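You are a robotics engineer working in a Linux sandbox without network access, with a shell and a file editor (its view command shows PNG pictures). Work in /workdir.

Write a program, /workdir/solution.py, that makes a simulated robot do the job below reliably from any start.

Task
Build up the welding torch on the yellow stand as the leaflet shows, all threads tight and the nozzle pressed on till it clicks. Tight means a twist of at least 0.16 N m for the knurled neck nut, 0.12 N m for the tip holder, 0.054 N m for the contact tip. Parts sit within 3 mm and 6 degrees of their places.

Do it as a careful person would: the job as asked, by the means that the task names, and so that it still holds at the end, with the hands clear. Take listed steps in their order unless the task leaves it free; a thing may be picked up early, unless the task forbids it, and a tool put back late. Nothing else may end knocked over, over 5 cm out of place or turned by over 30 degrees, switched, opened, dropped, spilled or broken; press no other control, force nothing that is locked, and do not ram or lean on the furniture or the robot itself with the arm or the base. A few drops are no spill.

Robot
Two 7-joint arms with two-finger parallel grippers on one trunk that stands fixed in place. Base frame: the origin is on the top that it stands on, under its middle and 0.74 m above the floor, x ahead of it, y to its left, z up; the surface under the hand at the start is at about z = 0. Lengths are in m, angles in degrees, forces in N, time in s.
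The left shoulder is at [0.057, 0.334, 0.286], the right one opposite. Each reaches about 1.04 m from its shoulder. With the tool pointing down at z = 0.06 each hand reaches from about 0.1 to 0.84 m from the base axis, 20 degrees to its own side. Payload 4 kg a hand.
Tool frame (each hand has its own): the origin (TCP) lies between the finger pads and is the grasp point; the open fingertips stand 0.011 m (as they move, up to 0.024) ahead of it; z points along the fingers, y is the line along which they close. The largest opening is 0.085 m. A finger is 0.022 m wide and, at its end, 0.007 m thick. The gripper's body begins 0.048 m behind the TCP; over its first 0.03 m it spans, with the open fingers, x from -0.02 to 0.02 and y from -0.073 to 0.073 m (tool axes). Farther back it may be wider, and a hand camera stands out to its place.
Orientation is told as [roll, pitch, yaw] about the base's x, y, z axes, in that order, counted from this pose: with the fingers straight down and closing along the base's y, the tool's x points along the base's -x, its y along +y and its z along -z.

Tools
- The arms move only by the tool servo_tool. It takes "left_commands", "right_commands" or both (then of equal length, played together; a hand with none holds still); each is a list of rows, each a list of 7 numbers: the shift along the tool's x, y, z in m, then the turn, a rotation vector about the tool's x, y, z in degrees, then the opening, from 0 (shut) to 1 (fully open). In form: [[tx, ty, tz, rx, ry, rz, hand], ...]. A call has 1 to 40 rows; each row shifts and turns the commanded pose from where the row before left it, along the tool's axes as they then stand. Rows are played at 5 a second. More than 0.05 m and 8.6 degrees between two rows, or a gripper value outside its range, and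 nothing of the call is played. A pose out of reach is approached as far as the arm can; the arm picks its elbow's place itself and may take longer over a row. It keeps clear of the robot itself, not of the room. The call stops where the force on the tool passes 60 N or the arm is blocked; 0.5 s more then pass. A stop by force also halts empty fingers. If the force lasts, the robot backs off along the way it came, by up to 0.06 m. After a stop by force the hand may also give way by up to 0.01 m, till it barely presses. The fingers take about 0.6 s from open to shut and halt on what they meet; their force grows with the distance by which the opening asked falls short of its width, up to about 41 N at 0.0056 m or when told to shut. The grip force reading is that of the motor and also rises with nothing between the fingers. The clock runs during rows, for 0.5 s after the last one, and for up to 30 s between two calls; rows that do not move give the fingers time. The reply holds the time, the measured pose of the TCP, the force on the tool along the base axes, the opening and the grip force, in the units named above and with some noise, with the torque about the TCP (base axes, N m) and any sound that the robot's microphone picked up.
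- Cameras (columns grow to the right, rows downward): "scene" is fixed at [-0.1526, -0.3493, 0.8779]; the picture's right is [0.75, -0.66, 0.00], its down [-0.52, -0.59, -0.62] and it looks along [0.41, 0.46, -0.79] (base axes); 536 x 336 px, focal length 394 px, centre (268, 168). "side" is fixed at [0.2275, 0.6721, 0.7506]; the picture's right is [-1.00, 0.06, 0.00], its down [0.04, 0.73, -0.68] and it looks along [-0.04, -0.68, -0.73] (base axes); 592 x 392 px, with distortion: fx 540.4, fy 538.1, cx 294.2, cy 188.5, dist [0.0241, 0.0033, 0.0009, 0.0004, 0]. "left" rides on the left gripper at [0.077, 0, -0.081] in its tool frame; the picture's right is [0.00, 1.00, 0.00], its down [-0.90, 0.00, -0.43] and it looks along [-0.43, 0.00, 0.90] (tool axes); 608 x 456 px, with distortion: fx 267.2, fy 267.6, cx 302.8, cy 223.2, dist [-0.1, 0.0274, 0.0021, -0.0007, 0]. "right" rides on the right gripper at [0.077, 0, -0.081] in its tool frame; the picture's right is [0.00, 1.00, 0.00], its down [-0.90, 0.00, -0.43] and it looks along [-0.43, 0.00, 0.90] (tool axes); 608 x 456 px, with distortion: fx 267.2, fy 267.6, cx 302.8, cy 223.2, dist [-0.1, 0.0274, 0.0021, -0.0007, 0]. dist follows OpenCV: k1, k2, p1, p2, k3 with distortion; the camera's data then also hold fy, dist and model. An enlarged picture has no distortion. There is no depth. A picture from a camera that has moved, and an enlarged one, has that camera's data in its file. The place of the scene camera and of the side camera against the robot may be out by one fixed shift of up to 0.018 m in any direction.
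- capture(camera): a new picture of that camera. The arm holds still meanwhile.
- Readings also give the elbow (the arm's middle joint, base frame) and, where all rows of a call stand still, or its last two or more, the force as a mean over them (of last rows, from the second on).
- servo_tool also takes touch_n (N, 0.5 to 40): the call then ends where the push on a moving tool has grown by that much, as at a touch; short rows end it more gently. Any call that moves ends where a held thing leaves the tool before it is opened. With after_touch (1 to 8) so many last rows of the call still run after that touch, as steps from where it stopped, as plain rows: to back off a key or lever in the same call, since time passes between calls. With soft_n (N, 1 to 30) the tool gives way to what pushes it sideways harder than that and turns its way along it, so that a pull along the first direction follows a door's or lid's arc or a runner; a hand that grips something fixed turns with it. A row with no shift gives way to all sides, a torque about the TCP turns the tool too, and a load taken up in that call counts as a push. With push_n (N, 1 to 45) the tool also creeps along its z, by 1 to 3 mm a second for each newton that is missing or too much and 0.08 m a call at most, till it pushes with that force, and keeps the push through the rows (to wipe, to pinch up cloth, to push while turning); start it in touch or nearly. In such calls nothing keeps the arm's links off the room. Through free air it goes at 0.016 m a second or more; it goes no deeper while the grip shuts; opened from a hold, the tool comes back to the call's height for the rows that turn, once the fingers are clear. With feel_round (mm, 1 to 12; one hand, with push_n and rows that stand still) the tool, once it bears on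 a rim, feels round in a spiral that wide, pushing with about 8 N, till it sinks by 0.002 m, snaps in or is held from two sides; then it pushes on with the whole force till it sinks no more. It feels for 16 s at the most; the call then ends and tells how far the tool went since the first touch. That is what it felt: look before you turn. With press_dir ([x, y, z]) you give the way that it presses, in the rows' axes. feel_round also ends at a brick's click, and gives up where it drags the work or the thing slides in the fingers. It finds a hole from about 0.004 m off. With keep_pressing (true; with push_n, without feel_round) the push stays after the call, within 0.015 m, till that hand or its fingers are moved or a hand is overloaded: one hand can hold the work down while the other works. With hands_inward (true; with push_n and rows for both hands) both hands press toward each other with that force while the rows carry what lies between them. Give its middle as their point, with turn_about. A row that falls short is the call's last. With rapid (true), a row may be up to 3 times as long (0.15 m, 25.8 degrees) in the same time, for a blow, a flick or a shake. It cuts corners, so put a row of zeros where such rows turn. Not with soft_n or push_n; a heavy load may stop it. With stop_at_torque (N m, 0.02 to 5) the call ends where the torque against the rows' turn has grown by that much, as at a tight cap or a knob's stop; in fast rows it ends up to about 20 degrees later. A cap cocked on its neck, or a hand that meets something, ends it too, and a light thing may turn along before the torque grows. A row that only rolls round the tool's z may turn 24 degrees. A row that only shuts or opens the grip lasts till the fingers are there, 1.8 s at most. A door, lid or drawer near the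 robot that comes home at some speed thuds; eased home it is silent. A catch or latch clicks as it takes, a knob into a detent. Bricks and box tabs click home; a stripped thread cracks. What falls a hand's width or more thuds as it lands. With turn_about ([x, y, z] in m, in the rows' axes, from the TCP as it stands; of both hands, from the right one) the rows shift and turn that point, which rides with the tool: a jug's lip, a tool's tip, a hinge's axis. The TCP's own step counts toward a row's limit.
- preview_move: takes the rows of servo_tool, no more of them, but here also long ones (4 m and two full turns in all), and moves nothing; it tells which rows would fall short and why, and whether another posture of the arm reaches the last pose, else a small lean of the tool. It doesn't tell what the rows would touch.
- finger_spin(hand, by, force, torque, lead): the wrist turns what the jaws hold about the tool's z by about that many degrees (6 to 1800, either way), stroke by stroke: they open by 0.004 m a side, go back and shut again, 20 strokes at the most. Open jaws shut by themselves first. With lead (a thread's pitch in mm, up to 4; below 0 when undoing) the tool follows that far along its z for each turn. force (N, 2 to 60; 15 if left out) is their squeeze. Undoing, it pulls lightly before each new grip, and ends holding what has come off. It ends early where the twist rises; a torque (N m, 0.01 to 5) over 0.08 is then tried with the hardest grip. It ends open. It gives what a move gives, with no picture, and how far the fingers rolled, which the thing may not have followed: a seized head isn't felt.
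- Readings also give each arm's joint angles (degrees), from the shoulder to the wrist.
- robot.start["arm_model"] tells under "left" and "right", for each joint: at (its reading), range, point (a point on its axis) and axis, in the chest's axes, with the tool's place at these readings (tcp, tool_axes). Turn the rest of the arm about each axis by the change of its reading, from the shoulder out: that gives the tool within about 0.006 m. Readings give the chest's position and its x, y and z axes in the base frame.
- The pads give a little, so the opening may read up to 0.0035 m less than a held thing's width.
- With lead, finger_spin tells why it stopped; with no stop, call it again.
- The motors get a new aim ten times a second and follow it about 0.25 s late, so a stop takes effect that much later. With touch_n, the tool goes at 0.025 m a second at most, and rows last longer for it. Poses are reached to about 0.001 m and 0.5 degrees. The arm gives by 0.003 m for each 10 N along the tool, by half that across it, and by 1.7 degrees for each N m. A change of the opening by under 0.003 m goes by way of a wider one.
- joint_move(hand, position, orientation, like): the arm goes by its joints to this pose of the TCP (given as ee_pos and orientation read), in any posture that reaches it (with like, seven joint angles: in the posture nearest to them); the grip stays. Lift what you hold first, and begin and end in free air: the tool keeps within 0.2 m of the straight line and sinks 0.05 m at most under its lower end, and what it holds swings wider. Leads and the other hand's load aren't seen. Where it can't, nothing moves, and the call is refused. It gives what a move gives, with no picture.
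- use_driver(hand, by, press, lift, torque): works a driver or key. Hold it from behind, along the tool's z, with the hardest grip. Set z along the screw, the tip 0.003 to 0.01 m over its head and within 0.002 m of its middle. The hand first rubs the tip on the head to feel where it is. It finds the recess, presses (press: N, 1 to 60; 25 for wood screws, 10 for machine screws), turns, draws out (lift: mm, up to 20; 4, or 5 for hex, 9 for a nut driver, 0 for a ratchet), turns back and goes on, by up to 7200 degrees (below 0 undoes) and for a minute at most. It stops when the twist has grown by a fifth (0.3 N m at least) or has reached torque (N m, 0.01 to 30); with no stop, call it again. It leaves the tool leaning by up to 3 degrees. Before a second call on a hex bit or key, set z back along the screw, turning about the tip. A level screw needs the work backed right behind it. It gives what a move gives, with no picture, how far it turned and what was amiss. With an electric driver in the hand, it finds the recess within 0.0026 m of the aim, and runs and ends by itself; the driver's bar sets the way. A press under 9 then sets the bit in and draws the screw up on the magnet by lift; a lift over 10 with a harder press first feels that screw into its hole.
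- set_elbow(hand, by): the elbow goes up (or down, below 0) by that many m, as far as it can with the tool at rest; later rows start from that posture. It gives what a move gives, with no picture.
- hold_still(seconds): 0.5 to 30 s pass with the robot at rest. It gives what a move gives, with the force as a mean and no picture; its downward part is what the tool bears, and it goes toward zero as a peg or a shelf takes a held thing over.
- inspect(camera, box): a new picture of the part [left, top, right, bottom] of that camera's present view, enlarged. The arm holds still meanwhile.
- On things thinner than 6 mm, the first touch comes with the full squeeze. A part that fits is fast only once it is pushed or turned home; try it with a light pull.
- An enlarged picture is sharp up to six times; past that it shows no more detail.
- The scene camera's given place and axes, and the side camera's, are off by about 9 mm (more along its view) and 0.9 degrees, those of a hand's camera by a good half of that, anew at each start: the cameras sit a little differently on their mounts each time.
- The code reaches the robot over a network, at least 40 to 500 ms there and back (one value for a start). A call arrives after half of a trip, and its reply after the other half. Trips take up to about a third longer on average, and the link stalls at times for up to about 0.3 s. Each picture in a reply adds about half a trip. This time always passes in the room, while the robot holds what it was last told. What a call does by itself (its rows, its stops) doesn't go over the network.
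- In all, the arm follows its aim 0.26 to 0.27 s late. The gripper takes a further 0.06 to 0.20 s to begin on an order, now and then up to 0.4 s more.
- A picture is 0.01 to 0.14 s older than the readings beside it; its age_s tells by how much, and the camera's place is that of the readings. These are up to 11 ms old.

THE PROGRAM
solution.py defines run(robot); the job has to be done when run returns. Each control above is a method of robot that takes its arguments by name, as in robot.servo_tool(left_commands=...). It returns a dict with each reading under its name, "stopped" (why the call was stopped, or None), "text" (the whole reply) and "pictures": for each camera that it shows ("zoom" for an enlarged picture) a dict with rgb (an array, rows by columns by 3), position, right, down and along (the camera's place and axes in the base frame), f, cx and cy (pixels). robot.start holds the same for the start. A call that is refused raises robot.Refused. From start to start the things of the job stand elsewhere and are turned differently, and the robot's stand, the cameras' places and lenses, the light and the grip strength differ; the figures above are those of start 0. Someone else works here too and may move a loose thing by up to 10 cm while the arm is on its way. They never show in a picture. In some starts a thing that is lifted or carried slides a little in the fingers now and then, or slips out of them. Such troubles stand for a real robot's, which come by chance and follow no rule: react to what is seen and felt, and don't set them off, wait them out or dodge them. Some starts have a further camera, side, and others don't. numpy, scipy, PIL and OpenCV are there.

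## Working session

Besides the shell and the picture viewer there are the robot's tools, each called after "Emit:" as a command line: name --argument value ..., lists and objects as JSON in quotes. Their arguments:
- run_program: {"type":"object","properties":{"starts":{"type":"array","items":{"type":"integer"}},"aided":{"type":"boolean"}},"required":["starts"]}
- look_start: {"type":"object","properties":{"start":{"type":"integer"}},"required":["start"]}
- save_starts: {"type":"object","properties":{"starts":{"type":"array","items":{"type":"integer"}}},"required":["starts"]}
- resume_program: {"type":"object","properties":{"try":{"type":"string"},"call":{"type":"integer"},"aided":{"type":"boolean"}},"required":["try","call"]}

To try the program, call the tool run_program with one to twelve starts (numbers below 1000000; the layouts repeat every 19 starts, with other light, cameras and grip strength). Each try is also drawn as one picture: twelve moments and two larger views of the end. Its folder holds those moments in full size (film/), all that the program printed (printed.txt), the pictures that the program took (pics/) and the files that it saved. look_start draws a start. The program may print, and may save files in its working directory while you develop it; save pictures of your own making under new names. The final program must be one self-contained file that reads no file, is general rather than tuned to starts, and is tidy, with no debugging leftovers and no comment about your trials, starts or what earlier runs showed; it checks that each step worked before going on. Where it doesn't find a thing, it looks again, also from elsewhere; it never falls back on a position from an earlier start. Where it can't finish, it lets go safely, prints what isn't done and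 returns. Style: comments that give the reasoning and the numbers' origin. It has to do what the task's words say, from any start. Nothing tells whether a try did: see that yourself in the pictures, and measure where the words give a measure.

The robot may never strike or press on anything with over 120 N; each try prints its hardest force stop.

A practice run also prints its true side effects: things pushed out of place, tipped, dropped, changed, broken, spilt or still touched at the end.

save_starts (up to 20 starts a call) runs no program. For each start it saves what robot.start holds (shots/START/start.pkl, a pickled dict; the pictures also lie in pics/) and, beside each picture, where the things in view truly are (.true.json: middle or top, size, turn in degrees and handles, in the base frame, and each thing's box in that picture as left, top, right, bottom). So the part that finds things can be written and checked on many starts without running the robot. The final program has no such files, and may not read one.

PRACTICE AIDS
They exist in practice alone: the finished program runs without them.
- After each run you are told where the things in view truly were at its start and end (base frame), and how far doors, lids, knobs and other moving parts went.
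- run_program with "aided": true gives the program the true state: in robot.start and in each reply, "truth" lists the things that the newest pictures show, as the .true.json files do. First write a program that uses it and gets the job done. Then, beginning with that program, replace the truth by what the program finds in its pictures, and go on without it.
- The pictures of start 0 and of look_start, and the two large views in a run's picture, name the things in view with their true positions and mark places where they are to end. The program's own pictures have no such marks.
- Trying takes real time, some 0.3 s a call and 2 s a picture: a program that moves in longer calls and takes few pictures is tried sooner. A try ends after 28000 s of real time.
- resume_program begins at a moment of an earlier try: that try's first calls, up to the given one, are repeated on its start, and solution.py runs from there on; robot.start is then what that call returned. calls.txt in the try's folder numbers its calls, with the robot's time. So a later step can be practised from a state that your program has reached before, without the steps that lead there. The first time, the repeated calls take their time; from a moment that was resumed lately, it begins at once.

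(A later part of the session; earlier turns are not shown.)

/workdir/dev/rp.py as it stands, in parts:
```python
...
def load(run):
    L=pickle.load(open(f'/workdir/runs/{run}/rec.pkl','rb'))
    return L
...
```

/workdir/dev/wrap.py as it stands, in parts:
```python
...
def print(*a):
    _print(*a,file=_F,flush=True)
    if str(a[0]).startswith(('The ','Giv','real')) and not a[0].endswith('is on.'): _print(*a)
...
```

Emit:
run_program --starts '[0,3,5,8,10,12]' --aided true

```text
start 0: the program ran to its end; ended at 1351 s after 451 calls; force stops 0; side effects: none; picture: runs/024_start0/film.png
truly, at the start (base frame, m): torch neck middle [0.256, -0.318, 0.065], turned -115.0 degrees; insulator middle [0.236, 0.143, 0.007], turned -139.0 degrees; gas diffuser middle [0.259, 0.243, 0.007], turned 4.0 degrees; knurled neck nut middle [0.28, -0.098, 0.01], turned 39.0 degrees; tip holder middle [0.207, -0.145, 0.014], turned -62.0 degrees; contact tip middle [0.191, -0.076, 0.026], turned 65.0 degrees; gas nozzle middle [0.206, 0.286, 0.034], turned -100.0 degrees; leaflet middle [0.537, 0.029, 0.133], turned -108.0 degrees; nylon block middle [0.269, -0.291, 0.012], turned -115.0 degrees
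truly, at the end (base frame, m): torch neck middle [0.19, -0.04, 0.138], turned -92.0 degrees; insulator middle [0.19, -0.04, 0.179], turned 113.0 degrees; gas diffuser middle [0.19, -0.04, 0.205], turned -48.0 degrees; knurled neck nut middle [0.19, -0.04, 0.098], turned 28.0 degrees; tip holder middle [0.19, -0.04, 0.2], turned 37.0 degrees; contact tip middle [0.19, -0.04, 0.224], turned 138.0 degrees; gas nozzle middle [0.19, -0.04, 0.209], turned 40.0 degrees
The knurled neck nut holds a twist of 0.24 N m.
The tip holder holds a twist of 0.19 N m.
The contact tip holds a twist of 0.10 N m.
The torch is built up.
real 1324 cpu 219 sim 1351.0 calls 452

start 3: the program ran to its end; ended at 1097 s after 439 calls; force stops 0; side effects: none; picture: runs/024_start3/film.png
truly, at the start (base frame, m): torch neck middle [0.299, -0.461, 0.065], turned -68.0 degrees; insulator middle [0.289, 0.156, 0.007], turned 153.0 degrees; gas diffuser middle [0.049, 0.178, 0.007], turned 74.0 degrees; knurled neck nut middle [0.066, -0.173, 0.01], turned -143.0 degrees; tip holder middle [0.279, 0.016, 0.014], turned -80.0 degrees; contact tip middle [0.255, -0.542, 0.016], turned 131.0 degrees; gas nozzle middle [0.357, -0.044, 0.034], turned 57.0 degrees; leaflet middle [0.544, -0.239, 0.133], turned -106.0 degrees; nylon block middle [0.287, -0.433, 0.012], turned -68.0 degrees
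truly, at the end (base frame, m): torch neck middle [0.19, -0.14, 0.138], turned 88.0 degrees; insulator middle [0.19, -0.14, 0.179], turned 26.0 degrees; gas diffuser middle [0.19, -0.14, 0.205], turned 36.0 degrees; knurled neck nut middle [0.19, -0.14, 0.098], turned -59.0 degrees; tip holder middle [0.19, -0.14, 0.2], turned -121.0 degrees; contact tip middle [0.19, -0.14, 0.224], turned 58.0 degrees; gas nozzle middle [0.19, -0.14, 0.208], turned 45.0 degrees
The knurled neck nut holds a twist of 0.21 N m.
The tip holder holds a twist of 0.20 N m.
The contact tip: it slipped out of the fingers.
The contact tip: it slipped out of the fingers.
The contact tip holds a twist of 0.07 N m.
The gas nozzle: it slipped out of the fingers.
The torch is built up.
real 1026 cpu 94 sim 1096.6 calls 440

start 5: the program ran to its end; ended at 976 s after 375 calls; force stops 0; side effects: none; picture: runs/024_start5/film.png
truly, at the start (base frame, m): torch neck middle [0.703, -0.017, 0.065], turned 10.0 degrees; insulator middle [0.103, -0.19, 0.007], turned -106.0 degrees; gas diffuser middle [0.335, -0.239, 0.007], turned 18.0 degrees; knurled neck nut middle [0.257, -0.147, 0.01], turned -156.0 degrees; tip holder middle [0.672, -0.186, 0.014], turned -135.0 degrees; contact tip middle [0.736, -0.191, 0.016], turned -109.0 degrees; gas nozzle middle [0.432, -0.014, 0.034], turned -65.0 degrees; leaflet middle [0.496, 0.222, 0.133], turned -1.0 degrees
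truly, at the end (base frame, m): torch neck middle [0.44, -0.11, 0.138], turned -2.0 degrees; insulator middle [0.44, -0.11, 0.179], turned -68.0 degrees; gas diffuser middle [0.44, -0.11, 0.205], turned -91.0 degrees; knurled neck nut middle [0.44, -0.11, 0.098], turned 136.0 degrees; tip holder middle [0.44, -0.11, 0.2], turned 98.0 degrees; contact tip middle [0.44, -0.11, 0.224], turned 160.0 degrees; gas nozzle middle [0.44, -0.11, 0.208], turned -68.0 degrees; leaflet middle [0.496, 0.222, 0.133], turned -1.0 degrees
The knurled neck nut holds a twist of 0.23 N m.
The tip holder holds a twist of 0.17 N m.
The contact tip holds a twist of 0.12 N m.
The torch is built up.
real 895 cpu 68 sim 975.5 calls 376

start 8: the program ran to its end; ended at 1002 s after 434 calls; force stops 0; side effects: none; picture: runs/024_start8/film.png
truly, at the start (base frame, m): torch neck middle [0.833, -0.207, 0.065], turned -36.0 degrees; insulator middle [0.222, -0.121, 0.007], turned 156.0 degrees; gas diffuser middle [0.387, -0.068, 0.007], turned 127.0 degrees; knurled neck nut middle [0.689, -0.152, 0.01], turned -157.0 degrees; tip holder middle [0.565, 0.003, 0.014], turned -130.0 degrees; contact tip middle [0.608, -0.004, 0.016], turned -96.0 degrees; gas nozzle middle [0.294, -0.056, 0.034], turned -132.0 degrees; leaflet middle [0.579, 0.178, 0.133], turned 1.0 degrees
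truly, at the end (base frame, m): torch neck middle [0.54, -0.11, 0.138], turned -2.0 degrees; insulator middle [0.54, -0.11, 0.179], turned -149.0 degrees; gas diffuser middle [0.54, -0.11, 0.205], turned 78.0 degrees; knurled neck nut middle [0.54, -0.11, 0.098], turned -64.0 degrees; tip holder middle [0.54, -0.11, 0.2], turned -152.0 degrees; contact tip middle [0.54, -0.11, 0.224], turned -93.0 degrees; gas nozzle middle [0.54, -0.11, 0.208], turned 168.0 degrees
The knurled neck nut holds a twist of 0.25 N m.
The tip holder holds a twist of 0.17 N m.
The contact tip: it catches on its way down.
The contact tip holds a twist of 0.09 N m.
The torch is built up.
real 999 cpu 73 sim 1002.0 calls 435

start 10: the program ran to its end; ended at 1278 s after 494 calls; force stops 0; side effects: none; picture: runs/024_start10/film.png
truly, at the start (base frame, m): torch neck middle [0.713, -0.175, 0.065], turned -9.0 degrees; insulator middle [0.052, -0.091, 0.007], turned -121.0 degrees; gas diffuser middle [0.537, -0.067, 0.007], turned 106.0 degrees; knurled neck nut middle [0.154, -0.213, 0.01], turned 23.0 degrees; tip holder middle [0.757, -0.251, 0.014], turned -90.0 degrees; contact tip middle [0.512, -0.051, 0.005], turned -127.0 degrees; gas nozzle middle [0.247, -0.094, 0.034], turned 162.0 degrees; leaflet middle [0.422, 0.238, 0.133], turned -17.0 degrees; nylon block middle [0.684, -0.17, 0.012], turned -9.0 degrees
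truly, at the end (base frame, m): torch neck middle [0.44, -0.11, 0.138], turned -2.0 degrees; insulator middle [0.44, -0.11, 0.179], turned -10.0 degrees; gas diffuser middle [0.44, -0.11, 0.205], turned -143.0 degrees; knurled neck nut middle [0.44, -0.11, 0.098], turned -78.0 degrees; contact tip middle [0.44, -0.11, 0.224], turned 160.0 degrees; gas nozzle middle [0.44, -0.11, 0.208], turned 149.0 degrees; leaflet middle [0.422, 0.238, 0.133], turned -17.0 degrees
The torch neck: it catches on its way down.
The knurled neck nut holds a twist of 0.23 N m.
The knurled neck nut: it is not down on its seat.
The knurled neck nut holds a twist of 0.27 N m.
The knurled neck nut: it is not down on its seat.
The knurled neck nut holds a twist of 0.26 N m.
The tip holder holds a twist of 0.19 N m.
The contact tip: there is no free way for the right arm.
The contact tip: it has slid too far in the fingers.
The contact tip holds a twist of 0.10 N m.
The gas nozzle: it did not click.
The torch is built up.
real 1243 cpu 148 sim 1277.5 calls 495

start 12: the program ran to its end; ended at 1017 s after 381 calls; force stops 0; side effects: none; picture: runs/024_start12/film.png
truly, at the start (base frame, m): torch neck middle [0.213, -0.487, 0.065], turned -115.0 degrees; insulator middle [0.342, 0.026, 0.007], turned -74.0 degrees; gas diffuser middle [0.098, 0.145, 0.007], turned 27.0 degrees; knurled neck nut middle [0.185, 0.257, 0.01], turned -110.0 degrees; tip holder middle [0.244, -0.325, 0.014], turned -70.0 degrees; contact tip middle [0.167, -0.3, 0.016], turned 40.0 degrees; gas nozzle middle [0.216, 0.119, 0.034], turned 8.0 degrees; leaflet middle [0.482, -0.247, 0.133], turned -79.0 degrees; nylon block middle [0.226, -0.46, 0.012], turned -115.0 degrees
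truly, at the end (base frame, m): torch neck middle [0.24, -0.14, 0.138], turned -92.0 degrees; insulator middle [0.24, -0.14, 0.179], turned -88.0 degrees; gas diffuser middle [0.24, -0.14, 0.205], turned -56.0 degrees; knurled neck nut middle [0.24, -0.14, 0.098], turned -110.0 degrees; tip holder middle [0.24, -0.14, 0.2], turned -49.0 degrees; contact tip middle [0.24, -0.14, 0.224], turned -34.0 degrees; gas nozzle middle [0.24, -0.14, 0.208], turned 125.0 degrees
The knurled neck nut holds a twist of 0.23 N m.
The tip holder holds a twist of 0.17 N m.
The contact tip holds a twist of 0.11 N m.
The torch is built up.
real 953 cpu 68 sim 1016.6 calls 382
```

View /workdir/runs/024_start0/film.png

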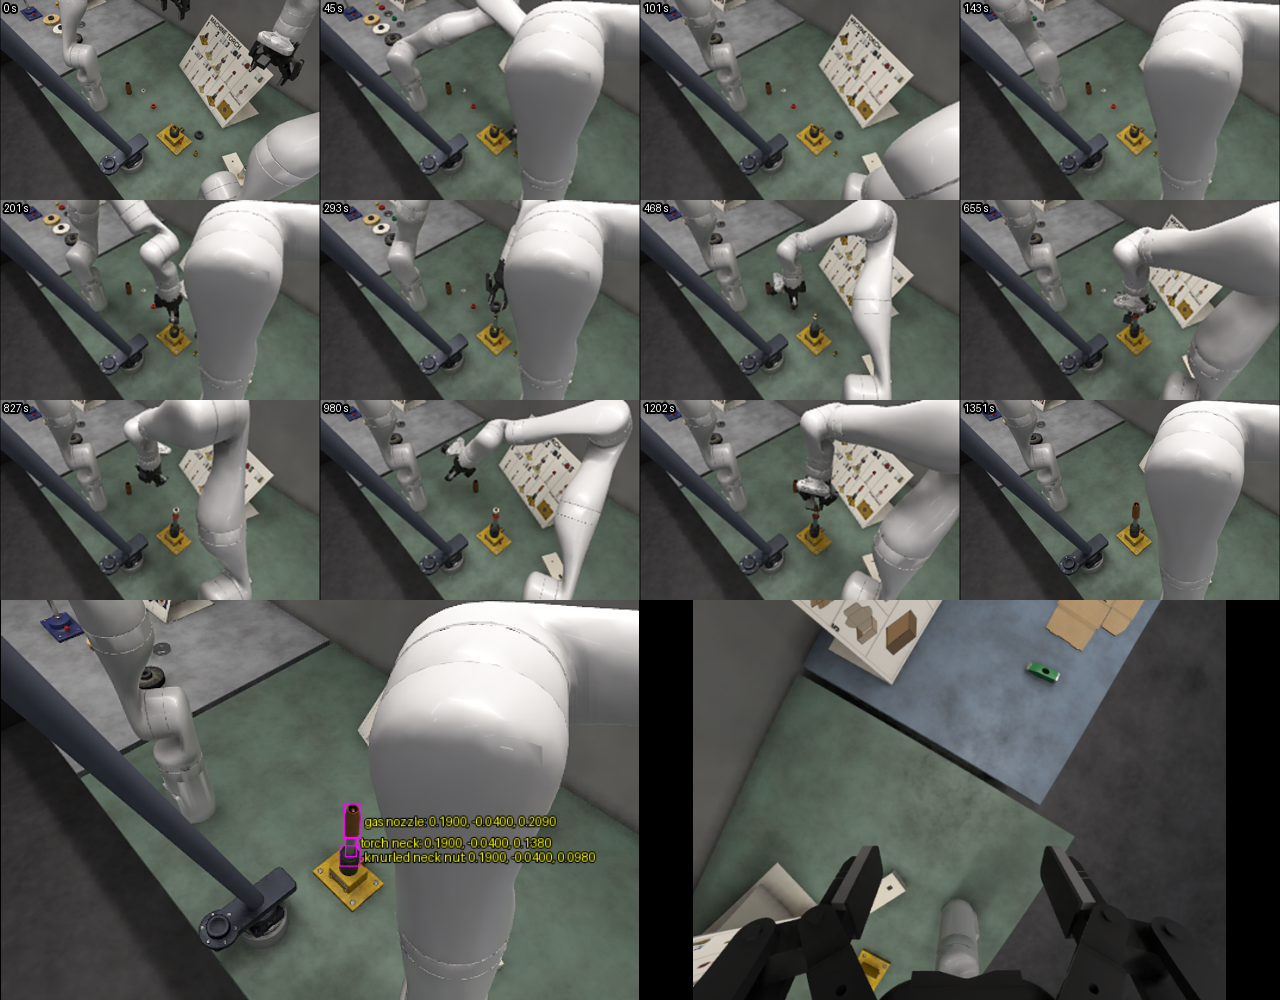

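```bash
cd /workdir/runs/024_start10; grep -v "reco .* NO" log.txt | awk '/^PLAN torch neck/{p=1} p' | cut -c1-190 | head -120
```

```text
PLAN torch neck right lean 10 [ 0.7122 -0.1743  0.08  ] q [14. 54. 64. -2. 52.  9.]
 #51 t111 reco block ri OK s0.80 sh1.00 c0.89 alt0.00 [ 0.6841 -0.1705  0.012 ] tilt0.0 err [ 0.1 -0.5  0. ] T0 0.1s
 #52 t111 reco holder ri OK s0.63 sh1.00 c0.80 alt0.45 [ 0.7573 -0.2521  0.014 ] tilt0.0 err [ 0.3 -1.1  0. ] T0 0.3s
 #53 t111 reco neck ri OK s0.62 sh1.00 c0.28 alt0.14 [ 0.7138 -0.1748  0.065 ] tilt0.0 err [0.8 0.2 0. ] T0 0.5s
 #60 t129 held neck ri+le OK s0.66 sh0.96 c0.33 alt0.00 [ 0.4402 -0.1088  0.208 ] tilt0.3 err [0.2 0.2 1. ] T0 2.6s
 #63 t134 held neck ri+le OK s0.65 sh0.96 c0.32 alt0.00 [ 0.44   -0.1099  0.2075] tilt0.2 err [0.  0.1 0.5] T0 2.8s
 #66 t138 held neck ri+le OK s0.67 sh0.96 c0.31 alt0.00 [ 0.4402 -0.1102  0.2071] tilt0.1 err [ 0.2 -0.2  1.1] T0 2.8s
   #70 t149 servo r [0.4397, -0.1101, 0.1662] F [-0.3, 0.1, 0.0] T [0.02, -0.04, 0.04] w 0.0168 row 5: TOUCH
   #72 t152 servo r [0.4391, -0.1094, 0.166] F [0.3, -0.3, 0.5] T [0.02, -0.02, -0.03] w 0.0168 row 4: TOUCH
   #74 t155 servo r [0.4391, -0.1099, 0.166] F [-0.8, 0.2, 0.1] T [0.0, -0.01, 0.01] w 0.0168 row 4: TOUCH
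   #76 t158 servo r [0.4394, -0.1102, 0.166] F [0.4, 0.4, 0.2] T [-0.02, 0.01, -0.01] w 0.0168 row 3: TOUCH
   #78 t161 servo r [0.4393, -0.1104, 0.1651] F [0.7, -0.2, 0.7] T [0.01, 0.01, -0.01] w 0.0168 row 5: TOUCH
   #80 t164 servo r [0.4393, -0.1099, 0.1659] F [-0.8, -0.1, 0.3] T [-0.05, -0.02, 0.01] w 0.0168 row 3: TOUCH
   #82 t168 servo r [0.4395, -0.1095, 0.1661] F [1.2, 0.3, 0.0] T [-0.01, 0.04, 0.0] w 0.0168 row 4: TOUCH
   #84 t171 servo r [0.439, -0.1088, 0.1661] F [0.6, 0.0, 0.3] T [-0.01, 0.0, 0.0] w 0.0168 row 4: TOUCH
   #86 t174 servo r [0.4401, -0.1096, 0.1662] F [-0.1, -0.2, -0.3] T [0.03, 0.04, 0.02] w 0.0168 row 3: TOUCH
   #88 t177 servo r [0.4408, -0.1101, 0.1661] F [0.9, 0.2, -0.4] T [0.02, -0.03, -0.01] w 0.0168 row 4: TOUCH
 #92 t181 held neck ri+sc OK s0.71 sh0.97 c0.31 alt0.00 [ 0.4401 -0.1102  0.2076] tilt0.2 err [ 0.1 -0.2  0.6] T0 2.8s
 #95 t186 held neck ri+le OK s0.68 sh0.96 c0.32 alt0.00 [ 0.4398 -0.1102  0.208 ] tilt0.6 err [-0.2 -0.2  1. ] T0 2.5s
   #99 t197 servo r [0.439, -0.1105, 0.1639] F [0.0, -0.2, -1.9] T [-0.06, 0.04, -0.04] w 0.0168 row 6: TOUCH
   #101 t200 servo r [0.4392, -0.1094, 0.1659] F [-0.3, 0.3, 0.5] T [-0.01, 0.02, 0.01] w 0.0168 row 4: TOUCH
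   #103 t203 servo r [0.4391, -0.1103, 0.165] F [0.3, -1.2, -0.4] T [-0.06, 0.02, -0.02] w 0.0168 row 4: TOUCH
   #105 t206 servo r [0.4388, -0.1102, 0.1646] F [-0.4, -1.1, 0.1] T [-0.01, 0.04, 0.02] w 0.0168 row 4: TOUCH
   #107 t209 servo r [0.4406, -0.1094, 0.1662] F [0.1, 0.9, -0.2] T [-0.02, -0.01, 0.01] w 0.0168 row 3: TOUCH
   #109 t212 servo r [0.4385, -0.1105, 0.1654] F [0.3, -0.7, -1.2] T [-0.04, -0.01, -0.03] w 0.0168 row 5: TOUCH
   #111 t216 servo r [0.4397, -0.1096, 0.1662] F [-0.1, -0.3, -0.3] T [0.04, -0.02, 0.0] w 0.0168 row 4: TOUCH
   #113 t219 servo r [0.4391, -0.1103, 0.165] F [-0.5, -1.1, -1.1] T [-0.06, 0.01, 0.03] w 0.0168 row 5: TOUCH
   #115 t222 servo r [0.4402, -0.1087, 0.1662] F [0.3, -0.1, -0.6] T [-0.01, -0.01, 0.03] w 0.0168 row 3: TOUCH
   #117 t225 servo r [0.4394, -0.1103, 0.1651] F [-0.2, -0.7, -0.3] T [0.01, 0.04, 0.01] w 0.0168 row 5: TOUCH
   #119 t228 servo r [0.4395, -0.111, 0.1651] F [-0.5, 0.4, -0.4] T [0.08, 0.08, -0.05] w 0.0168 row 4: TOUCH
   #121 t232 servo r [0.4389, -0.1106, 0.1638] F [0.7, -0.1, -2.1] T [0.02, -0.01, -0.04] w 0.0168 row 5: TOUCH
   #123 t235 servo r [0.4385, -0.1099, 0.1644] F [0.0, 0.1, 0.0] T [-0.05, 0.0, 0.02] w 0.0168 row 4: TOUCH
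   #125 t238 servo r [0.4394, -0.1088, 0.166] F [0.2, -0.3, -0.2] T [0.04, 0.01, 0.03] w 0.0168 row 3: TOUCH
   #127 t240 servo r [0.4389, -0.1094, 0.166] F [-0.2, 0.2, 0.1] T [0.03, -0.01, -0.02] w 0.0168 row 4: TOUCH
   #129 t244 servo r [0.44, -0.1098, 0.1653] F [-0.4, -0.8, -0.4] T [-0.01, -0.03, 0.03] w 0.0168 row 4: TOUCH
   #131 t246 servo r [0.4403, -0.1089, 0.166] F [-0.1, 0.1, 1.0] T [-0.02, 0.01, 0.04] w 0.0168 row 3: TOUCH
The torch neck: it catches on its way down.
 #136 t256 held neck ri+sc OK s0.59 sh0.89 c0.27 alt0.00 [0.2404 0.0711 0.1927] tilt0.4 err [-0.6  0.1  5.7] T0 2.3s
   #139 t268 servo r [0.2398, 0.0703, 0.0691] F [0.0, -0.5, 0.0] T [-0.02, 0.01, -0.01] w 0.0168 row 5: TOUCH
PLAN torch neck right lean -10 [0.2412 0.0702 0.0758] q [ 59.  36. 104.  14.  42.  67.]
 #143 t293 reco neck ri OK s0.67 sh1.00 c0.28 alt0.29 [0.2418 0.0698 0.055 ] tilt0.0 err [ 0.8 -0.2  0. ] T0 0.5s
 #150 t313 held neck ri+sc OK s0.70 sh0.88 c0.12 alt0.00 [ 0.4394 -0.1093  0.2086] tilt0.4 err [-0.6 -0.3  0.6] T1 3.1s
 #153 t323 held neck ri+le OK s0.62 sh0.87 c0.14 alt0.00 [ 0.439  -0.1101  0.2069] tilt0.3 err [-0.  -0.1 -0.1] T1 3.0s
 #156 t333 held neck ri+sc OK s0.70 sh0.88 c0.11 alt0.00 [ 0.4399 -0.1098  0.2081] tilt0.3 err [-1.1  0.2  0.1] T1 2.9s
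   #160 t351 servo r [0.4404, -0.1094, 0.153] F [1.1, 0.4, 0.2] T [-0.01, -0.04, -0.03] w 0.017 row 15: TOUCH
 #164 t354 meas neck ri+le OK s0.71 sh0.86 c0.35 alt0.00 [ 0.4396 -0.1094  0.1366] tilt0.7 err [-0.4  0.6 -1.4] T0 1.5s
The torch neck is on.
PLAN knurled neck nut right lean -30 [ 0.1545 -0.2057  0.0274] q [ 63.  40. 134.  -9.  36.  -2.]
 #166 t367 reco nut ri OK s0.68 sh1.00 c0.69 alt0.34 [ 0.1539 -0.2121  0.0095] tilt0.0 err [-0.1  0.9 -0.5] T0 0.3s
 #173 t383 held nut ri+le OK s0.48 sh0.98 c0.93 alt0.00 [ 0.4395 -0.1097  0.2321] tilt0.1 err [ 0.5 -0.7  0.1] T0 1.5s
 #176 t386 held nut ri+le OK s0.49 sh0.97 c0.93 alt0.00 [ 0.4397 -0.1099  0.2316] tilt0.5 err [0.7 0.1 0.6] T1 1.4s
   #181 t404 servo r [0.4483, -0.1144, 0.1299] F [0.7, -0.1, 0.5] T [-0.02, -0.03, 0.03] w 0.037 row 16: TOUCH
   #183 t408 servo r [0.4491, -0.1143, 0.1254] F [0.1, -0.7, 0.4] T [0.0, 0.0, -0.01] w 0.037 row 7: TOUCH
   #185 t412 servo r [0.4502, -0.1153, 0.1206] F [-0.6, 1.1, 0.3] T [0.03, 0.01, 0.0] w 0.037 row 8: TOUCH
 #189 t415 meas nut ri+le OK s0.50 sh0.87 c0.59 alt0.00 [ 0.441  -0.1102  0.1016] tilt0.3 err [ 1.  -0.2 -0.4] T0 1.1s
STROKES right lean -30 z 0.1199 arc 285
   #207 t512 servo r [0.4482, -0.1146, 0.1154] F [-0.7, -3.2, -1.0] T [-0.04, -0.02, 0.07] w 0.0382 row 39: the torque grew by the amount asked
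The knurled neck nut holds a twist of 0.23 N m.
 #219 t531 meas nut ri+le OK s0.55 sh0.87 c0.35 alt0.00 [ 0.4394 -0.1097  0.1004] tilt1.2 err [-0.6  0.3  2.4] T0 1.2s
The knurled neck nut: it is not down on its seat.
 #222 t535 meas nut ri+le OK s0.56 sh0.87 c0.35 alt0.00 [ 0.4394 -0.1102  0.0996] tilt0.8 err [-0.6 -0.2  1.6] T0 1.2s
STROKES right lean -30 z 0.1154 arc 270
   #227 t554 servo r [0.4308, -0.1064, 0.116] F [-0.6, 0.4, -0.1] T [-0.01, -0.03, -0.25] w 0.0377 row 2: the torque grew by the amount asked
The knurled neck nut holds a twist of 0.27 N m.
 #234 t562 meas nut ri+le OK s0.55 sh0.87 c0.36 alt0.00 [ 0.4394 -0.1096  0.1002] tilt0.7 err [-0.6  0.4  2.2] T0 1.3s
The knurled neck nut: it is not down on its seat.
 #237 t566 meas nut ri+le OK s0.56 sh0.87 c0.34 alt0.00 [ 0.4393 -0.1098  0.1   ] tilt0.4 err [-0.7  0.2  2. ] T0 1.2s
STROKES right lean -30 z 0.1154 arc 270
   #242 t585 servo r [0.4303, -0.1064, 0.1156] F [0.3, 0.2, -0.5] T [0.0, -0.02, -0.23] w 0.038 row 2: the torque grew by the amount asked
The knurled neck nut holds a twist of 0.26 N m.
 #249 t592 meas nut ri+le OK s0.55 sh0.87 c0.36 alt0.00 [ 0.4394 -0.1099  0.0999] tilt0.7 err [-0.6  0.1  1.9] T0 1.3s
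The knurled neck nut is on.
PLAN insulator left lean -10 [ 0.0516 -0.0941  0.0299] q [-86.  43. 103. -11.  42. -36.]
 #254 t613 reco insulator le OK s0.65 sh1.00 c0.92 alt0.39 [ 0.0517 -0.0915  0.007 ] tilt0.0 err [-0.3 -0.5  0. ] T0 0.3s
 #261 t628 held insulator le+sc OK s0.68 sh0.74 c0.50 alt0.00 [ 0.4405 -0.1094  0.2272] tilt0.1 err [0.5 0.6 1.2] T0 1.0s
   #265 t639 servo l [0.4411, -0.1058, 0.2017] F [-0.1, 0.3, 0.9] T [-0.01, 0.0, -0.04] w 0.0204 row 20: TOUCH
 #269 t642 meas insulator le+sc OK s0.62 sh0.98 c0.73 alt0.00 [ 0.4401 -0.1098  0.179 ] tilt1.6 err [0.1 0.2 0. ] T0 1.0s
The insulator is on.
PLAN tip holder right lean 0 [ 0.7543 -0.2521  0.0386] q [ 6. 70. 35.  0. 75.  7.]
 #274 t661 reco block ri OK s0.62 sh0.86 c0.55 alt0.00 [ 0.6838 -0.1693  0.012 ] tilt0.0 err [-0.2  0.7  0. ] T0 0.1s
 #275 t661 reco holder ri OK s0.67 sh1.00 c0.82 alt0.39 [ 0.7574 -0.2514  0.014 ] tilt0.0 err [ 0.4 -0.4  0. ] T0 0.4s
 #282 t677 held holder ri+le OK s0.56 sh0.80 c0.57 alt0.00 [ 0.441  -0.1095  0.2343] tilt0.2 err [-0.  -0.5  0.3] T0 1.3s
   #286 t685 servo r [0.4371, -0.1061, 0.232] F [-0.6, 1.3, 0.0] T [-0.03, -0.01, -0.02] w 0.012 row 6: TOUCH
   #288 t689 servo r [0.4395, -0.1064, 0.2298] F [-0.5, 0.3, 0.6] T [0.02, 0.03, -0.01] w 0.012 row 6: TOUCH
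 #292 t693 meas holder ri+le OK s0.75 sh1.00 c0.74 alt0.00 [ 0.4402 -0.1101  0.2054] tilt0.2 err [ 0.2 -0.1  0.4] T0 1.1s
STROKES left lean 0 z 0.2175 arc 240
   #326 t835 servo l [0.4396, -0.1099, 0.2121] F [-0.1, 0.3, 0.4] T [0.03, 0.01, 0.0] w 0.0159 row 4: the torque grew by the amount asked
The tip holder holds a twist of 0.19 N m.
 #336 t848 meas holder le+sc OK s0.74 sh0.90 c0.73 alt0.00 [ 0.4402 -0.1103  0.1994] tilt1.2 err [ 0.2 -0.3 -0.6] T0 0.9s
The tip holder is on.
PLAN gas diffuser left lean 0 [ 0.5357 -0.0663  0.0284] q [-40.  58.  65.   0.  57. -27.]
 #338 t857 reco tip le OK s0.68 sh0.64 c0.90 alt0.31 [ 0.5121 -0.0512  0.005 ] tilt90.0 err [ 0.1 -0.2  0. ] T90 0.2s
 #339 t857 reco diffuser le OK s0.66 sh1.00 c0.34 alt0.33 [ 0.5367 -0.0674  0.007 ] tilt0.0 err [-0.3 -0.4  0. ] T0 0.2s
 #346 t871 held diffuser le+sc OK s0.66 sh0.94 c0.20 alt0.47 [ 0.4398 -0.1101  0.2491] tilt0.2 err [-0.2 -0.1  1.1] T0 1.0s
   #350 t882 servo l [0.4401, -0.1086, 0.2258] F [0.6, -0.6, 0.9] T [-0.03, -0.05, 0.0] w 0.0188 row 18: TOUCH
 #354 t885 meas diffuser le+sc OK s0.74 sh1.00 c0.50 alt0.00 [ 0.4398 -0.1106  0.2056] tilt1.1 err [-0.2 -0.6  0.6] T0 0.8s
The gas diffuser is on.
PLAN contact tip right lean 90 [ 0.5217 -0.0584  0.0261] q [  30.   49.   87.    0.   44. -113.]
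 #360 t906 reco tip ri OK s0.72 sh1.00 c0.87 alt0.41 [ 0.5113 -0.0504  0.005 ] tilt90.0 err [-0.7  0.6  0. ] T90 0.2s
PLAN contact tip right lean 50 [ 0.5103 -0.0497  0.0274] q [ 54.  53.  97. -59.  48. -41.]
The contact tip: there is no free way for the right arm.
 #363 t919 meas diffuser ri+le OK s0.52 sh1.00 c0.32 alt0.00 [ 0.4394 -0.108   0.2084] tilt0.9 err [-0.6  2.   3.4] T0 0.8s
PLAN gas diffuser right lean 0 [ 0.4397 -0.1082  0.2278] q [  30.   22.   94.    1.   64. -111.]
 #371 t933 held diffuser ri+le OK s0.45 sh1.00 c0.04 alt0.00 [ 0.4397 -0.1104  0.2466] tilt0.2 err [-0.3  0.6  1.6] T1 1.0s
 #374 t938 held diffuser ri+le OK s0.52 sh0.95 c0.00 alt0.00 [ 0.4399 -0.109   0.2506] tilt0.4 err [-0.1  3.   3.6] T1 1.0s
 #377 t946 held diffuser ri+le OK s0.60 sh1.00 c0.11 alt0.00 [ 0.4395 -0.1078  0.2455] tilt1.4 err [ 0.5 -0.8  1.5] T1 1.1s
   #381 t955 servo r [0.4401, -0.1101, 0.2278] F [-0.3, -0.4, 1.9] T [-0.03, -0.01, -0.03] w 0.0187 row 16: TOUCH
 #385 t959 meas diffuser ri+le OK s0.62 sh1.00 c0.38 alt0.00 [ 0.4403 -0.1099  0.2058] tilt0.9 err [ 0.3 -0.9  0.8] T0 1.0s
PLAN contact tip right lean -50 [ 0.5103 -0.0497  0.0274] q [ 54.  53.  97. -59.  48. 139.]
 #387 t974 reco tip ri OK s0.51 sh1.00 c0.80 alt0.32 [ 0.5119 -0.0503  0.005 ] tilt90.0 err [-0.1  0.7  0. ] T90 0.3s
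 #394 t992 held tip ri+le OK s0.54 sh0.94 c0.52 alt0.00 [ 0.4403 -0.1092  0.2595] tilt0.2 err [0.3 0.8 2.5] T0 0.9s
The contact tip: it has slid too far in the fingers.
 #398 t1002 held tip ri+sc NO s0.43 sh1.00 c0.74 alt0.00 [0.7288 0.0004 0.051 ] tilt66.9 err [-0.2 -2.6 -9. ] T90 0.8s
   #401 t1011 servo r [0.7306, 0.0007, 0.0272] F [-0.1, 0.0, 0.9] T [0.01, 0.0, 0.01] w 0.0097 row 10: TOUCH
 #404 t1015 meas diffuser le OK s0.71 sh1.00 c0.28 alt0.00 [ 0.44   -0.1099  0.2059] tilt0.1 err [-0.  -0.9  0.9] T0 0.4s
PLAN contact tip right lean -30 [ 0.7307 -0.019   0.0236] q [   4.   80.   45.   66.   71. -120.]
 #406 t1018 reco tip ri OK s0.62 sh1.00 c0.88 alt0.46 [0.7303 0.0014 0.005 ] tilt90.0 err [ 0.3 -0.6  0. ] T90 0.2s
 #413 t1033 held tip ri+le OK s0.43 sh0.94 c0.46 alt0.00 [ 0.4397 -0.1096  0.2595] tilt0.1 err [-0.3  0.4  2.5] T0 1.0s
   #417 t1041 servo r [0.4231, -0.102, 0.2489] F [0.0, -0.5, 0.3] T [-0.02, -0.02, 0.02] w 0.0098 row 5: TOUCH
   #419 t1045 servo r [0.4237, -0.1054, 0.2473] F [0.0, 0.5, 1.0] T [-0.05, 0.01, 0.01] w 0.0098 row 6: TOUCH
```

```bash
cd /workdir/runs/024_start10; grep -v "reco .* NO" log.txt | awk '/^PLAN gas nozzle/{p=1} p' | cut -c1-190 | head -40; cd /workdir/dev; cat s1.py; python s1.py 024_start10 "torch neck" | head -30
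```

```text
PLAN gas nozzle left lean 0 [ 0.2452 -0.0951  0.033 ] q [-66.  42. 103.   0.  35.  10.]
 #462 t1206 reco nozzle le OK s0.87 sh1.00 c0.80 alt0.32 [ 0.2467 -0.0936  0.0335] tilt0.0 err [-0.3  0.4 -0.5] T0 0.2s
 #469 t1223 held nozzle le+sc OK s0.67 sh0.99 c0.64 alt0.00 [ 0.4399 -0.1117  0.3162] tilt0.3 err [-0.1 -1.7  2.2] T0 1.0s
   #473 t1236 servo l [0.4407, -0.1088, 0.2186] F [-0.6, -0.5, 0.8] T [0.01, 0.02, -0.01] w 0.0269 row 23: TOUCH
   #474 t1238 servo l [0.4405, -0.1098, 0.2189] F [-0.2, 0.2, 0.2] T [0.04, 0.04, -0.01] w 0.0269 row 7: TOUCH
 #478 t1242 meas nozzle le+sc OK s0.90 sh1.00 c0.70 alt0.00 [ 0.44   -0.1082  0.2199] tilt1.4 err [-0.  -0.2  0.9] T1 0.6s
   #481 t1251 servo l [0.44, -0.1112, 0.277] F [-0.2, -0.5, 1.9] T [0.01, -0.01, 0.01] w 0.0103 row 19: TOUCH
The gas nozzle: it did not click.
 #485 t1255 meas nozzle le+sc OK s0.90 sh1.00 c0.68 alt0.00 [ 0.4403 -0.1084  0.2198] tilt1.6 err [ 0.3 -0.4  0.8] T2 0.5s
   #488 t1268 servo l [0.4409, -0.1117, 0.2663] F [-0.5, 0.0, 0.9] T [0.0, -0.02, -0.03] w 0.0105 heard: snap row 27: TOUCH
 #492 t1272 meas nozzle le+sc OK s0.87 sh1.00 c0.70 alt0.00 [ 0.4402 -0.1103  0.2092] tilt0.2 err [ 0.2 -0.3  1.2] T0 0.5s
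The gas nozzle is on.
The torch is built up.
real 1243 cpu 148 sim 1277.5 calls 495
import sys,pickle,numpy as np
L=pickle.load(open(f'/workdir/runs/{sys.argv[1]}/rec.pkl','rb'))
last={}
for i,(n,k,r) in enumerate(L):
    if isinstance(r,str): continue
    for t in r.get('truth',[]):
        if sys.argv[2] in t['name']:
            c=np.array(t['centre'])
            if t['name'] not in last or np.abs(c-last[t['name']]).max()>0.0025:
                print(i,r['time'],t['name'],c,t['tilt']); last[t['name']]=c
    if r.get('heard'): print(i,r['time'],'heard',r['heard'])
0 0.0 torch neck [ 0.713 -0.175  0.065] 0
57 125.7 torch neck [ 0.713 -0.175  0.201] 0
58 129.2 torch neck [ 0.44  -0.109  0.207] 0
68 145.5 torch neck [ 0.44  -0.11   0.159] 0
70 148.8 torch neck [ 0.441 -0.11   0.152] 1
71 150.3 torch neck [ 0.44  -0.11   0.155] 0
72 151.8 torch neck [ 0.44  -0.109  0.152] 0
73 153.4 torch neck [ 0.44  -0.11   0.155] 1
74 154.8 torch neck [ 0.44  -0.11   0.152] 1
77 159.6 torch neck [ 0.441 -0.109  0.155] 0
78 161.3 torch neck [ 0.44  -0.11   0.151] 0
81 166.3 torch neck [ 0.44  -0.109  0.155] 0
82 167.8 torch neck [ 0.44  -0.109  0.152] 0
89 180.3 torch neck [ 0.439 -0.11   0.207] 0
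97 193.4 torch neck [ 0.441 -0.109  0.159] 1
99 196.8 torch neck [ 0.44 -0.11  0.15] 0
100 198.3 torch neck [ 0.44  -0.109  0.153] 1
105 206.1 torch neck [ 0.44 -0.11  0.15] 1
108 210.9 torch neck [ 0.44  -0.11   0.154] 1
109 212.5 torch neck [ 0.44  -0.11   0.151] 1
112 217.6 torch neck [ 0.44  -0.109  0.154] 0
113 219.3 torch neck [ 0.44  -0.11   0.151] 0
116 223.8 torch neck [ 0.441 -0.11   0.155] 0
117 225.4 torch neck [ 0.44  -0.11   0.151] 0
118 226.9 torch neck [ 0.441 -0.111  0.154] 0
119 228.4 torch neck [ 0.441 -0.11   0.151] 0
126 238.9 torch neck [ 0.44  -0.109  0.154] 0
129 243.5 torch neck [ 0.441 -0.109  0.151] 0
132 249.7 torch neck [ 0.44  -0.111  0.207] 1
133 252.0 torch neck [ 0.44  -0.111  0.285] 1
```

```bash
cd /workdir/runs/024_start8; grep -v "reco .* NO" log.txt | awk '/^PLAN contact tip/{p=1} p' | cut -c1-170 | head -60
```

```text
PLAN contact tip right lean 0 [ 0.6082 -0.0042  0.0326] q [ 31.  60.  60.   0.  61. -81.]
 #311 t708 reco tip ri OK s0.81 sh1.00 c0.88 alt0.34 [ 0.6079 -0.0039  0.016 ] tilt0.0 err [-0.1  0.1  0. ] T0 0.3s
 #318 t721 held tip ri+le OK s0.58 sh1.00 c0.57 alt0.00 [ 0.5397 -0.1078  0.2634] tilt3.2 err [-1.3  2.2  4.4] T0 0.9s
 #321 t724 held tip ri+le OK s0.54 sh1.00 c0.56 alt0.00 [ 0.5386 -0.1112  0.2606] tilt0.4 err [-1.4  1.8  4.6] T3 1.1s
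   #325 t731 servo r [0.5446, -0.1113, 0.2468] F [0.0, 1.0, 0.4] T [0.05, 0.0, 0.0] w 0.0103 row 3: TOUCH
 #329 t734 held tip ri+le OK s0.58 sh1.00 c0.56 alt0.00 [ 0.5398 -0.1099  0.2601] tilt0.3 err [-2.2  3.1  5.1] T3 1.0s
   #333 t742 servo r [0.5452, -0.1122, 0.247] F [0.1, -0.1, 0.1] T [0.0, 0.03, -0.03] w 0.0103 row 3: TOUCH
The contact tip: it catches on its way down.
 #338 t751 held tip ri+sc OK s0.53 sh1.00 c0.52 alt0.00 [0.2385 0.0704 0.074 ] tilt0.0 err [-3.5  1.4  5. ] T3 0.8s
   #341 t759 servo r [0.2446, 0.0685, 0.0331] F [0.2, 0.1, 0.1] T [-0.05, -0.02, -0.01] w 0.0103 row 5: TOUCH
 #345 t762 meas diffuser le+sc OK s0.55 sh0.88 c0.21 alt0.00 [ 0.5391 -0.1102  0.204 ] tilt1.7 err [-0.9 -0.2 -1. ] T0 0.8s
PLAN contact tip right lean 0 [0.244  0.0693 0.0376] q [ 65.  40. 107.  -0.  33. -93.]
 #347 t765 reco tip ri OK s0.72 sh1.00 c0.88 alt0.34 [0.2431 0.069  0.016 ] tilt0.0 err [0.1 0.  0. ] T0 0.2s
 #354 t779 held tip ri+le OK s0.48 sh0.89 c0.61 alt0.00 [ 0.5399 -0.1114  0.2593] tilt0.2 err [-0.1 -0.4  0.3] T0 0.9s
   #358 t787 servo r [0.5448, -0.1101, 0.2459] F [0.0, -0.1, 0.4] T [-0.01, 0.03, -0.02] w 0.01 row 6: TOUCH
   #360 t791 servo r [0.5411, -0.1126, 0.2438] F [-0.1, 0.8, 0.6] T [0.01, 0.0, 0.01] w 0.01 row 5: TOUCH
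 #364 t794 meas tip ri+le OK s0.71 sh0.92 c0.85 alt0.00 [ 0.5388 -0.1085  0.2309] tilt0.6 err [-1.2  1.5  2.9] T0 0.8s
STROKES right lean 0 z 0.2446 arc 285
   #391 t915 servo r [0.5395, -0.1094, 0.2404] F [-0.3, -0.4, 0.0] T [-0.04, 0.02, 0.01] w 0.0099 row 10: the torque grew by the amount asked
The contact tip holds a twist of 0.09 N m.
 #407 t934 meas tip ri+le OK s0.64 sh0.95 c0.85 alt0.00 [ 0.5395 -0.1099  0.2256] tilt0.4 err [-0.5  0.1  1.6] T0 0.7s
The contact tip is on.
PLAN gas nozzle right lean 10 [ 0.2931 -0.0552  0.0296] q [  43.   38.  117.   14.   33. -143.]
 #409 t945 reco nozzle ri OK s0.72 sh1.00 c0.77 alt0.37 [ 0.2934 -0.0558  0.0335] tilt0.0 err [-0.6  0.2 -0.5] T0 0.2s
 #416 t959 held nozzle ri+si OK s0.87 sh0.72 c0.62 alt0.00 [ 0.5381 -0.1093  0.3182] tilt0.4 err [-0.9  0.7  2.2] T0 1.2s
   #420 t973 servo r [0.5422, -0.1118, 0.2166] F [0.7, -0.4, 0.0] T [0.01, 0.02, -0.02] w 0.0265 row 23: TOUCH
   #421 t975 servo r [0.541, -0.1119, 0.2148] F [-0.2, 0.0, -1.3] T [0.06, -0.03, 0.01] w 0.0265 row 6: TOUCH
 #425 t978 meas nozzle ri+le OK s0.91 sh1.00 c0.73 alt0.00 [ 0.5401 -0.1117  0.2201] tilt4.7 err [-0.9  1.3  2.1] T5 0.8s
   #428 t989 servo r [0.5404, -0.1071, 0.2665] F [-0.3, -0.2, 2.7] T [-0.04, -0.02, 0.0] w 0.0093 heard: snap row 25: TOUCH
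 #432 t993 meas nozzle ri+le OK s0.84 sh1.00 c0.72 alt0.00 [ 0.5392 -0.1084  0.2109] tilt0.1 err [-0.8  1.6  2.9] T0 0.7s
The gas nozzle is on.
The torch is built up.
real 999 cpu 73 sim 1002.0 calls 435
```

```bash
cd /workdir/dev; cat > s3.py <<'E'
import sys,pickle,numpy as np
# truth of a part at each touch
for run in sys.argv[2:]:
    L=pickle.load(open(f'/workdir/runs/{run}/rec.pkl','rb'))
    print(run); out=[]
    for i,(n,k,r) in enumerate(L):
        if isinstance(r,str) or not r.get('stopped') or 'touch_n' not in k: continue
        h='left' if 'left_commands' in k else 'right'
        for t in r.get('truth',[]):
            if sys.argv[1] in t['name'] and np.linalg.norm(np.array(t['centre'])-r[h+'_ee_pos'])<0.07 and r[h+'_gripper_force']>10 and abs(r[h+'_width']-{'torch':.017,'nozzle':.0265}.get(sys.argv[1],0))<0.0009:
                out.append(f"#{i} {np.round(np.array(t['centre'])*1e3).astype(int).tolist()} turn {t.get('turn',t.get('yaw'))} hand {r[h+'_orientation'][2]}")
    print('\n'.join(out[:30]))
E
python - <<'E'
import pickle
L=pickle.load(open('/workdir/runs/024_start10/rec.pkl','rb'))
print([t for t in L[70][2]['truth'] if 'neck' in t['name']][0])
E
python s3.py torch 024_start10 024_start0 024_start3 024_start5 024_start8 024_start12
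```

```text
{'name': 'torch neck', 'centre': [0.441, -0.11, 0.152], 'size': [0.022, 0.022, 0.11], 'yaw': -13.0, 'tilt': 1, 'foot_top_z': [0.097, 0.207]}
024_start10
#70 [441, -110, 152] turn -13.0 hand -177.8
#72 [440, -109, 152] turn -15.0 hand -180.0
#74 [440, -110, 152] turn -9.0 hand -174.4
#76 [440, -110, 152] turn -18.0 hand 176.9
#78 [440, -110, 151] turn -6.0 hand -171.5
#80 [440, -110, 152] turn -21.0 hand 174.0
#82 [440, -109, 152] turn -4.0 hand -168.7
#84 [440, -109, 152] turn -12.0 hand -177.2
#86 [441, -109, 152] turn -12.0 hand -177.2
#88 [442, -110, 152] turn -12.0 hand -177.6
#99 [440, -110, 150] turn 3.0 hand -162.7
#101 [440, -109, 152] turn 0.0 hand -165.3
#103 [440, -110, 151] turn 6.0 hand -159.6
#105 [440, -110, 150] turn -3.0 hand -168.2
#107 [441, -109, 152] turn 9.0 hand -156.7
#109 [440, -110, 151] turn -6.0 hand -171.0
#111 [441, -109, 152] turn 12.0 hand -153.7
#113 [440, -110, 151] turn 3.0 hand -162.2
#115 [441, -108, 152] turn 3.0 hand -162.5
#117 [440, -110, 151] turn 3.0 hand -162.5
#119 [441, -110, 151] turn 3.0 hand -162.0
#121 [440, -110, 150] turn 3.0 hand -162.6
#123 [440, -110, 150] turn 3.0 hand -162.5
#125 [440, -108, 152] turn 0.0 hand -165.2
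#127 [440, -109, 152] turn 6.0 hand -159.5
#129 [441, -109, 151] turn 0.0 hand -165.4
#131 [441, -109, 152] turn 6.0 hand -159.4
#139 [241, 70, 55] turn -13.0 hand -178.9
#160 [439, -110, 138] turn 0.0 hand -174.5
024_start0
#80 [191, -41, 152] turn -83.0 hand 142.0
#82 [190, -40, 151] turn -86.0 hand 138.5
#84 [191, -39, 152] turn -80.0 hand 144.6
#86 [190, -40, 151] turn -89.0 hand 136.2
#88 [190, -40, 152] turn -77.0 hand 147.4
#90 [190, -40, 151] turn -92.0 hand 133.0
#92 [190, -40, 152] turn -74.0 hand 150.5
#94 [190, -38, 152] turn -83.0 hand 142.2
#96 [191, -40, 152] turn -83.0 hand 141.6
#98 [191, -40, 152] turn -83.0 hand 141.7
#109 [190, -40, 151] turn -97.0 hand 127.9
#111 [190, -40, 151] turn -100.0 hand 124.9
#113 [190, -40, 151] turn -94.0 hand 130.5
#115 [190, -39, 152] turn -103.0 hand 122.2
#117 [190, -40, 144] turn -91.0 hand 133.7
024_start3
#70 [190, -139, 151] turn 88.0 hand -79.8
#72 [190, -139, 151] turn 85.0 hand -82.8
#74 [190, -140, 138] turn 91.0 hand -76.9
024_start5
#64 [441, -110, 151] turn 1.0 hand -164.4
#66 [441, -109, 152] turn -2.0 hand -167.2
#68 [440, -110, 151] turn 4.0 hand -161.2
#70 [440, -110, 151] turn -5.0 hand -170.2
#72 [442, -110, 152] turn 7.0 hand -158.5
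#74 [440, -110, 151] turn -8.0 hand -173.2
#76 [440, -110, 151] turn 10.0 hand -155.6
#78 [441, -108, 152] turn 1.0 hand -163.9
#80 [442, -109, 152] turn 1.0 hand -164.4
#82 [442, -111, 152] turn 1.0 hand -164.4
#90 [440, -109, 152] turn 1.0 hand -164.0
#92 [441, -110, 151] turn -1.0 hand -166.8
#94 [440, -110, 151] turn 4.0 hand -161.3
#96 [440, -110, 151] turn -4.0 hand -169.6
#98 [441, -110, 151] turn 7.0 hand -158.4
#100 [440, -110, 151] turn -8.0 hand -172.9
#102 [440, -110, 151] turn 10.0 hand -155.0
#104 [441, -109, 152] turn 2.0 hand -163.8
#106 [442, -110, 152] turn 1.0 hand -164.4
#108 [441, -110, 151] turn 2.0 hand -163.9
#110 [441, -111, 152] turn 2.0 hand -163.9
#112 [440, -110, 147] turn 2.0 hand -164.0
#114 [440, -110, 138] turn -2.0 hand -167.2
024_start8
#65 [539, -112, 152] turn -3.0 hand -137.7
#67 [539, -110, 152] turn -6.0 hand -140.9
#69 [540, -111, 147] turn 0.0 hand -134.7
#71 [539, -111, 147] turn -2.0 hand -137.2
#73 [539, -112, 150] turn 3.0 hand -132.2
#75 [539, -110, 152] turn -5.0 hand -140.5
#77 [538, -112, 152] turn 6.0 hand -128.9
#79 [540, -110, 152] turn -9.0 hand -143.6
#81 [539, -111, 151] turn 9.0 hand -125.8
#83 [539, -109, 152] turn 0.0 hand -134.7
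#85 [540, -111, 151] turn 0.0 hand -134.5
#87 [541, -111, 152] turn 0.0 hand -134.5
#98 [539, -109, 152] turn -3.0 hand -138.1
#100 [539, -111, 152] turn -6.0 hand -141.2
#102 [540, -110, 144] turn 0.0 hand -135.2
#104 [540, -110, 146] turn -3.0 hand -138.1
#106 [540, -110, 146] turn 3.0 hand -132.6
#108 [539, -111, 148] turn -3.0 hand -140.8
#110 [538, -110, 152] turn 8.0 hand -129.8
#112 [540, -110, 151] turn -6.0 hand -143.8
#114 [539, -109, 152] turn 11.0 hand -126.6
#116 [540, -110, 151] turn 2.0 hand -135.1
#118 [540, -110, 151] turn 2.0 hand -135.0
#120 [540, -110, 151] turn 2.0 hand -135.6
#122 [540, -110, 151] turn 2.0 hand -135.1
#124 [540, -111, 150] turn 2.0 hand -135.1
#126 [538, -109, 152] turn 2.0 hand -135.8
#128 [540, -110, 141] turn -1.0 hand -138.1
024_start12
#65 [240, -140, 138] turn -91.0 hand 178.7
```

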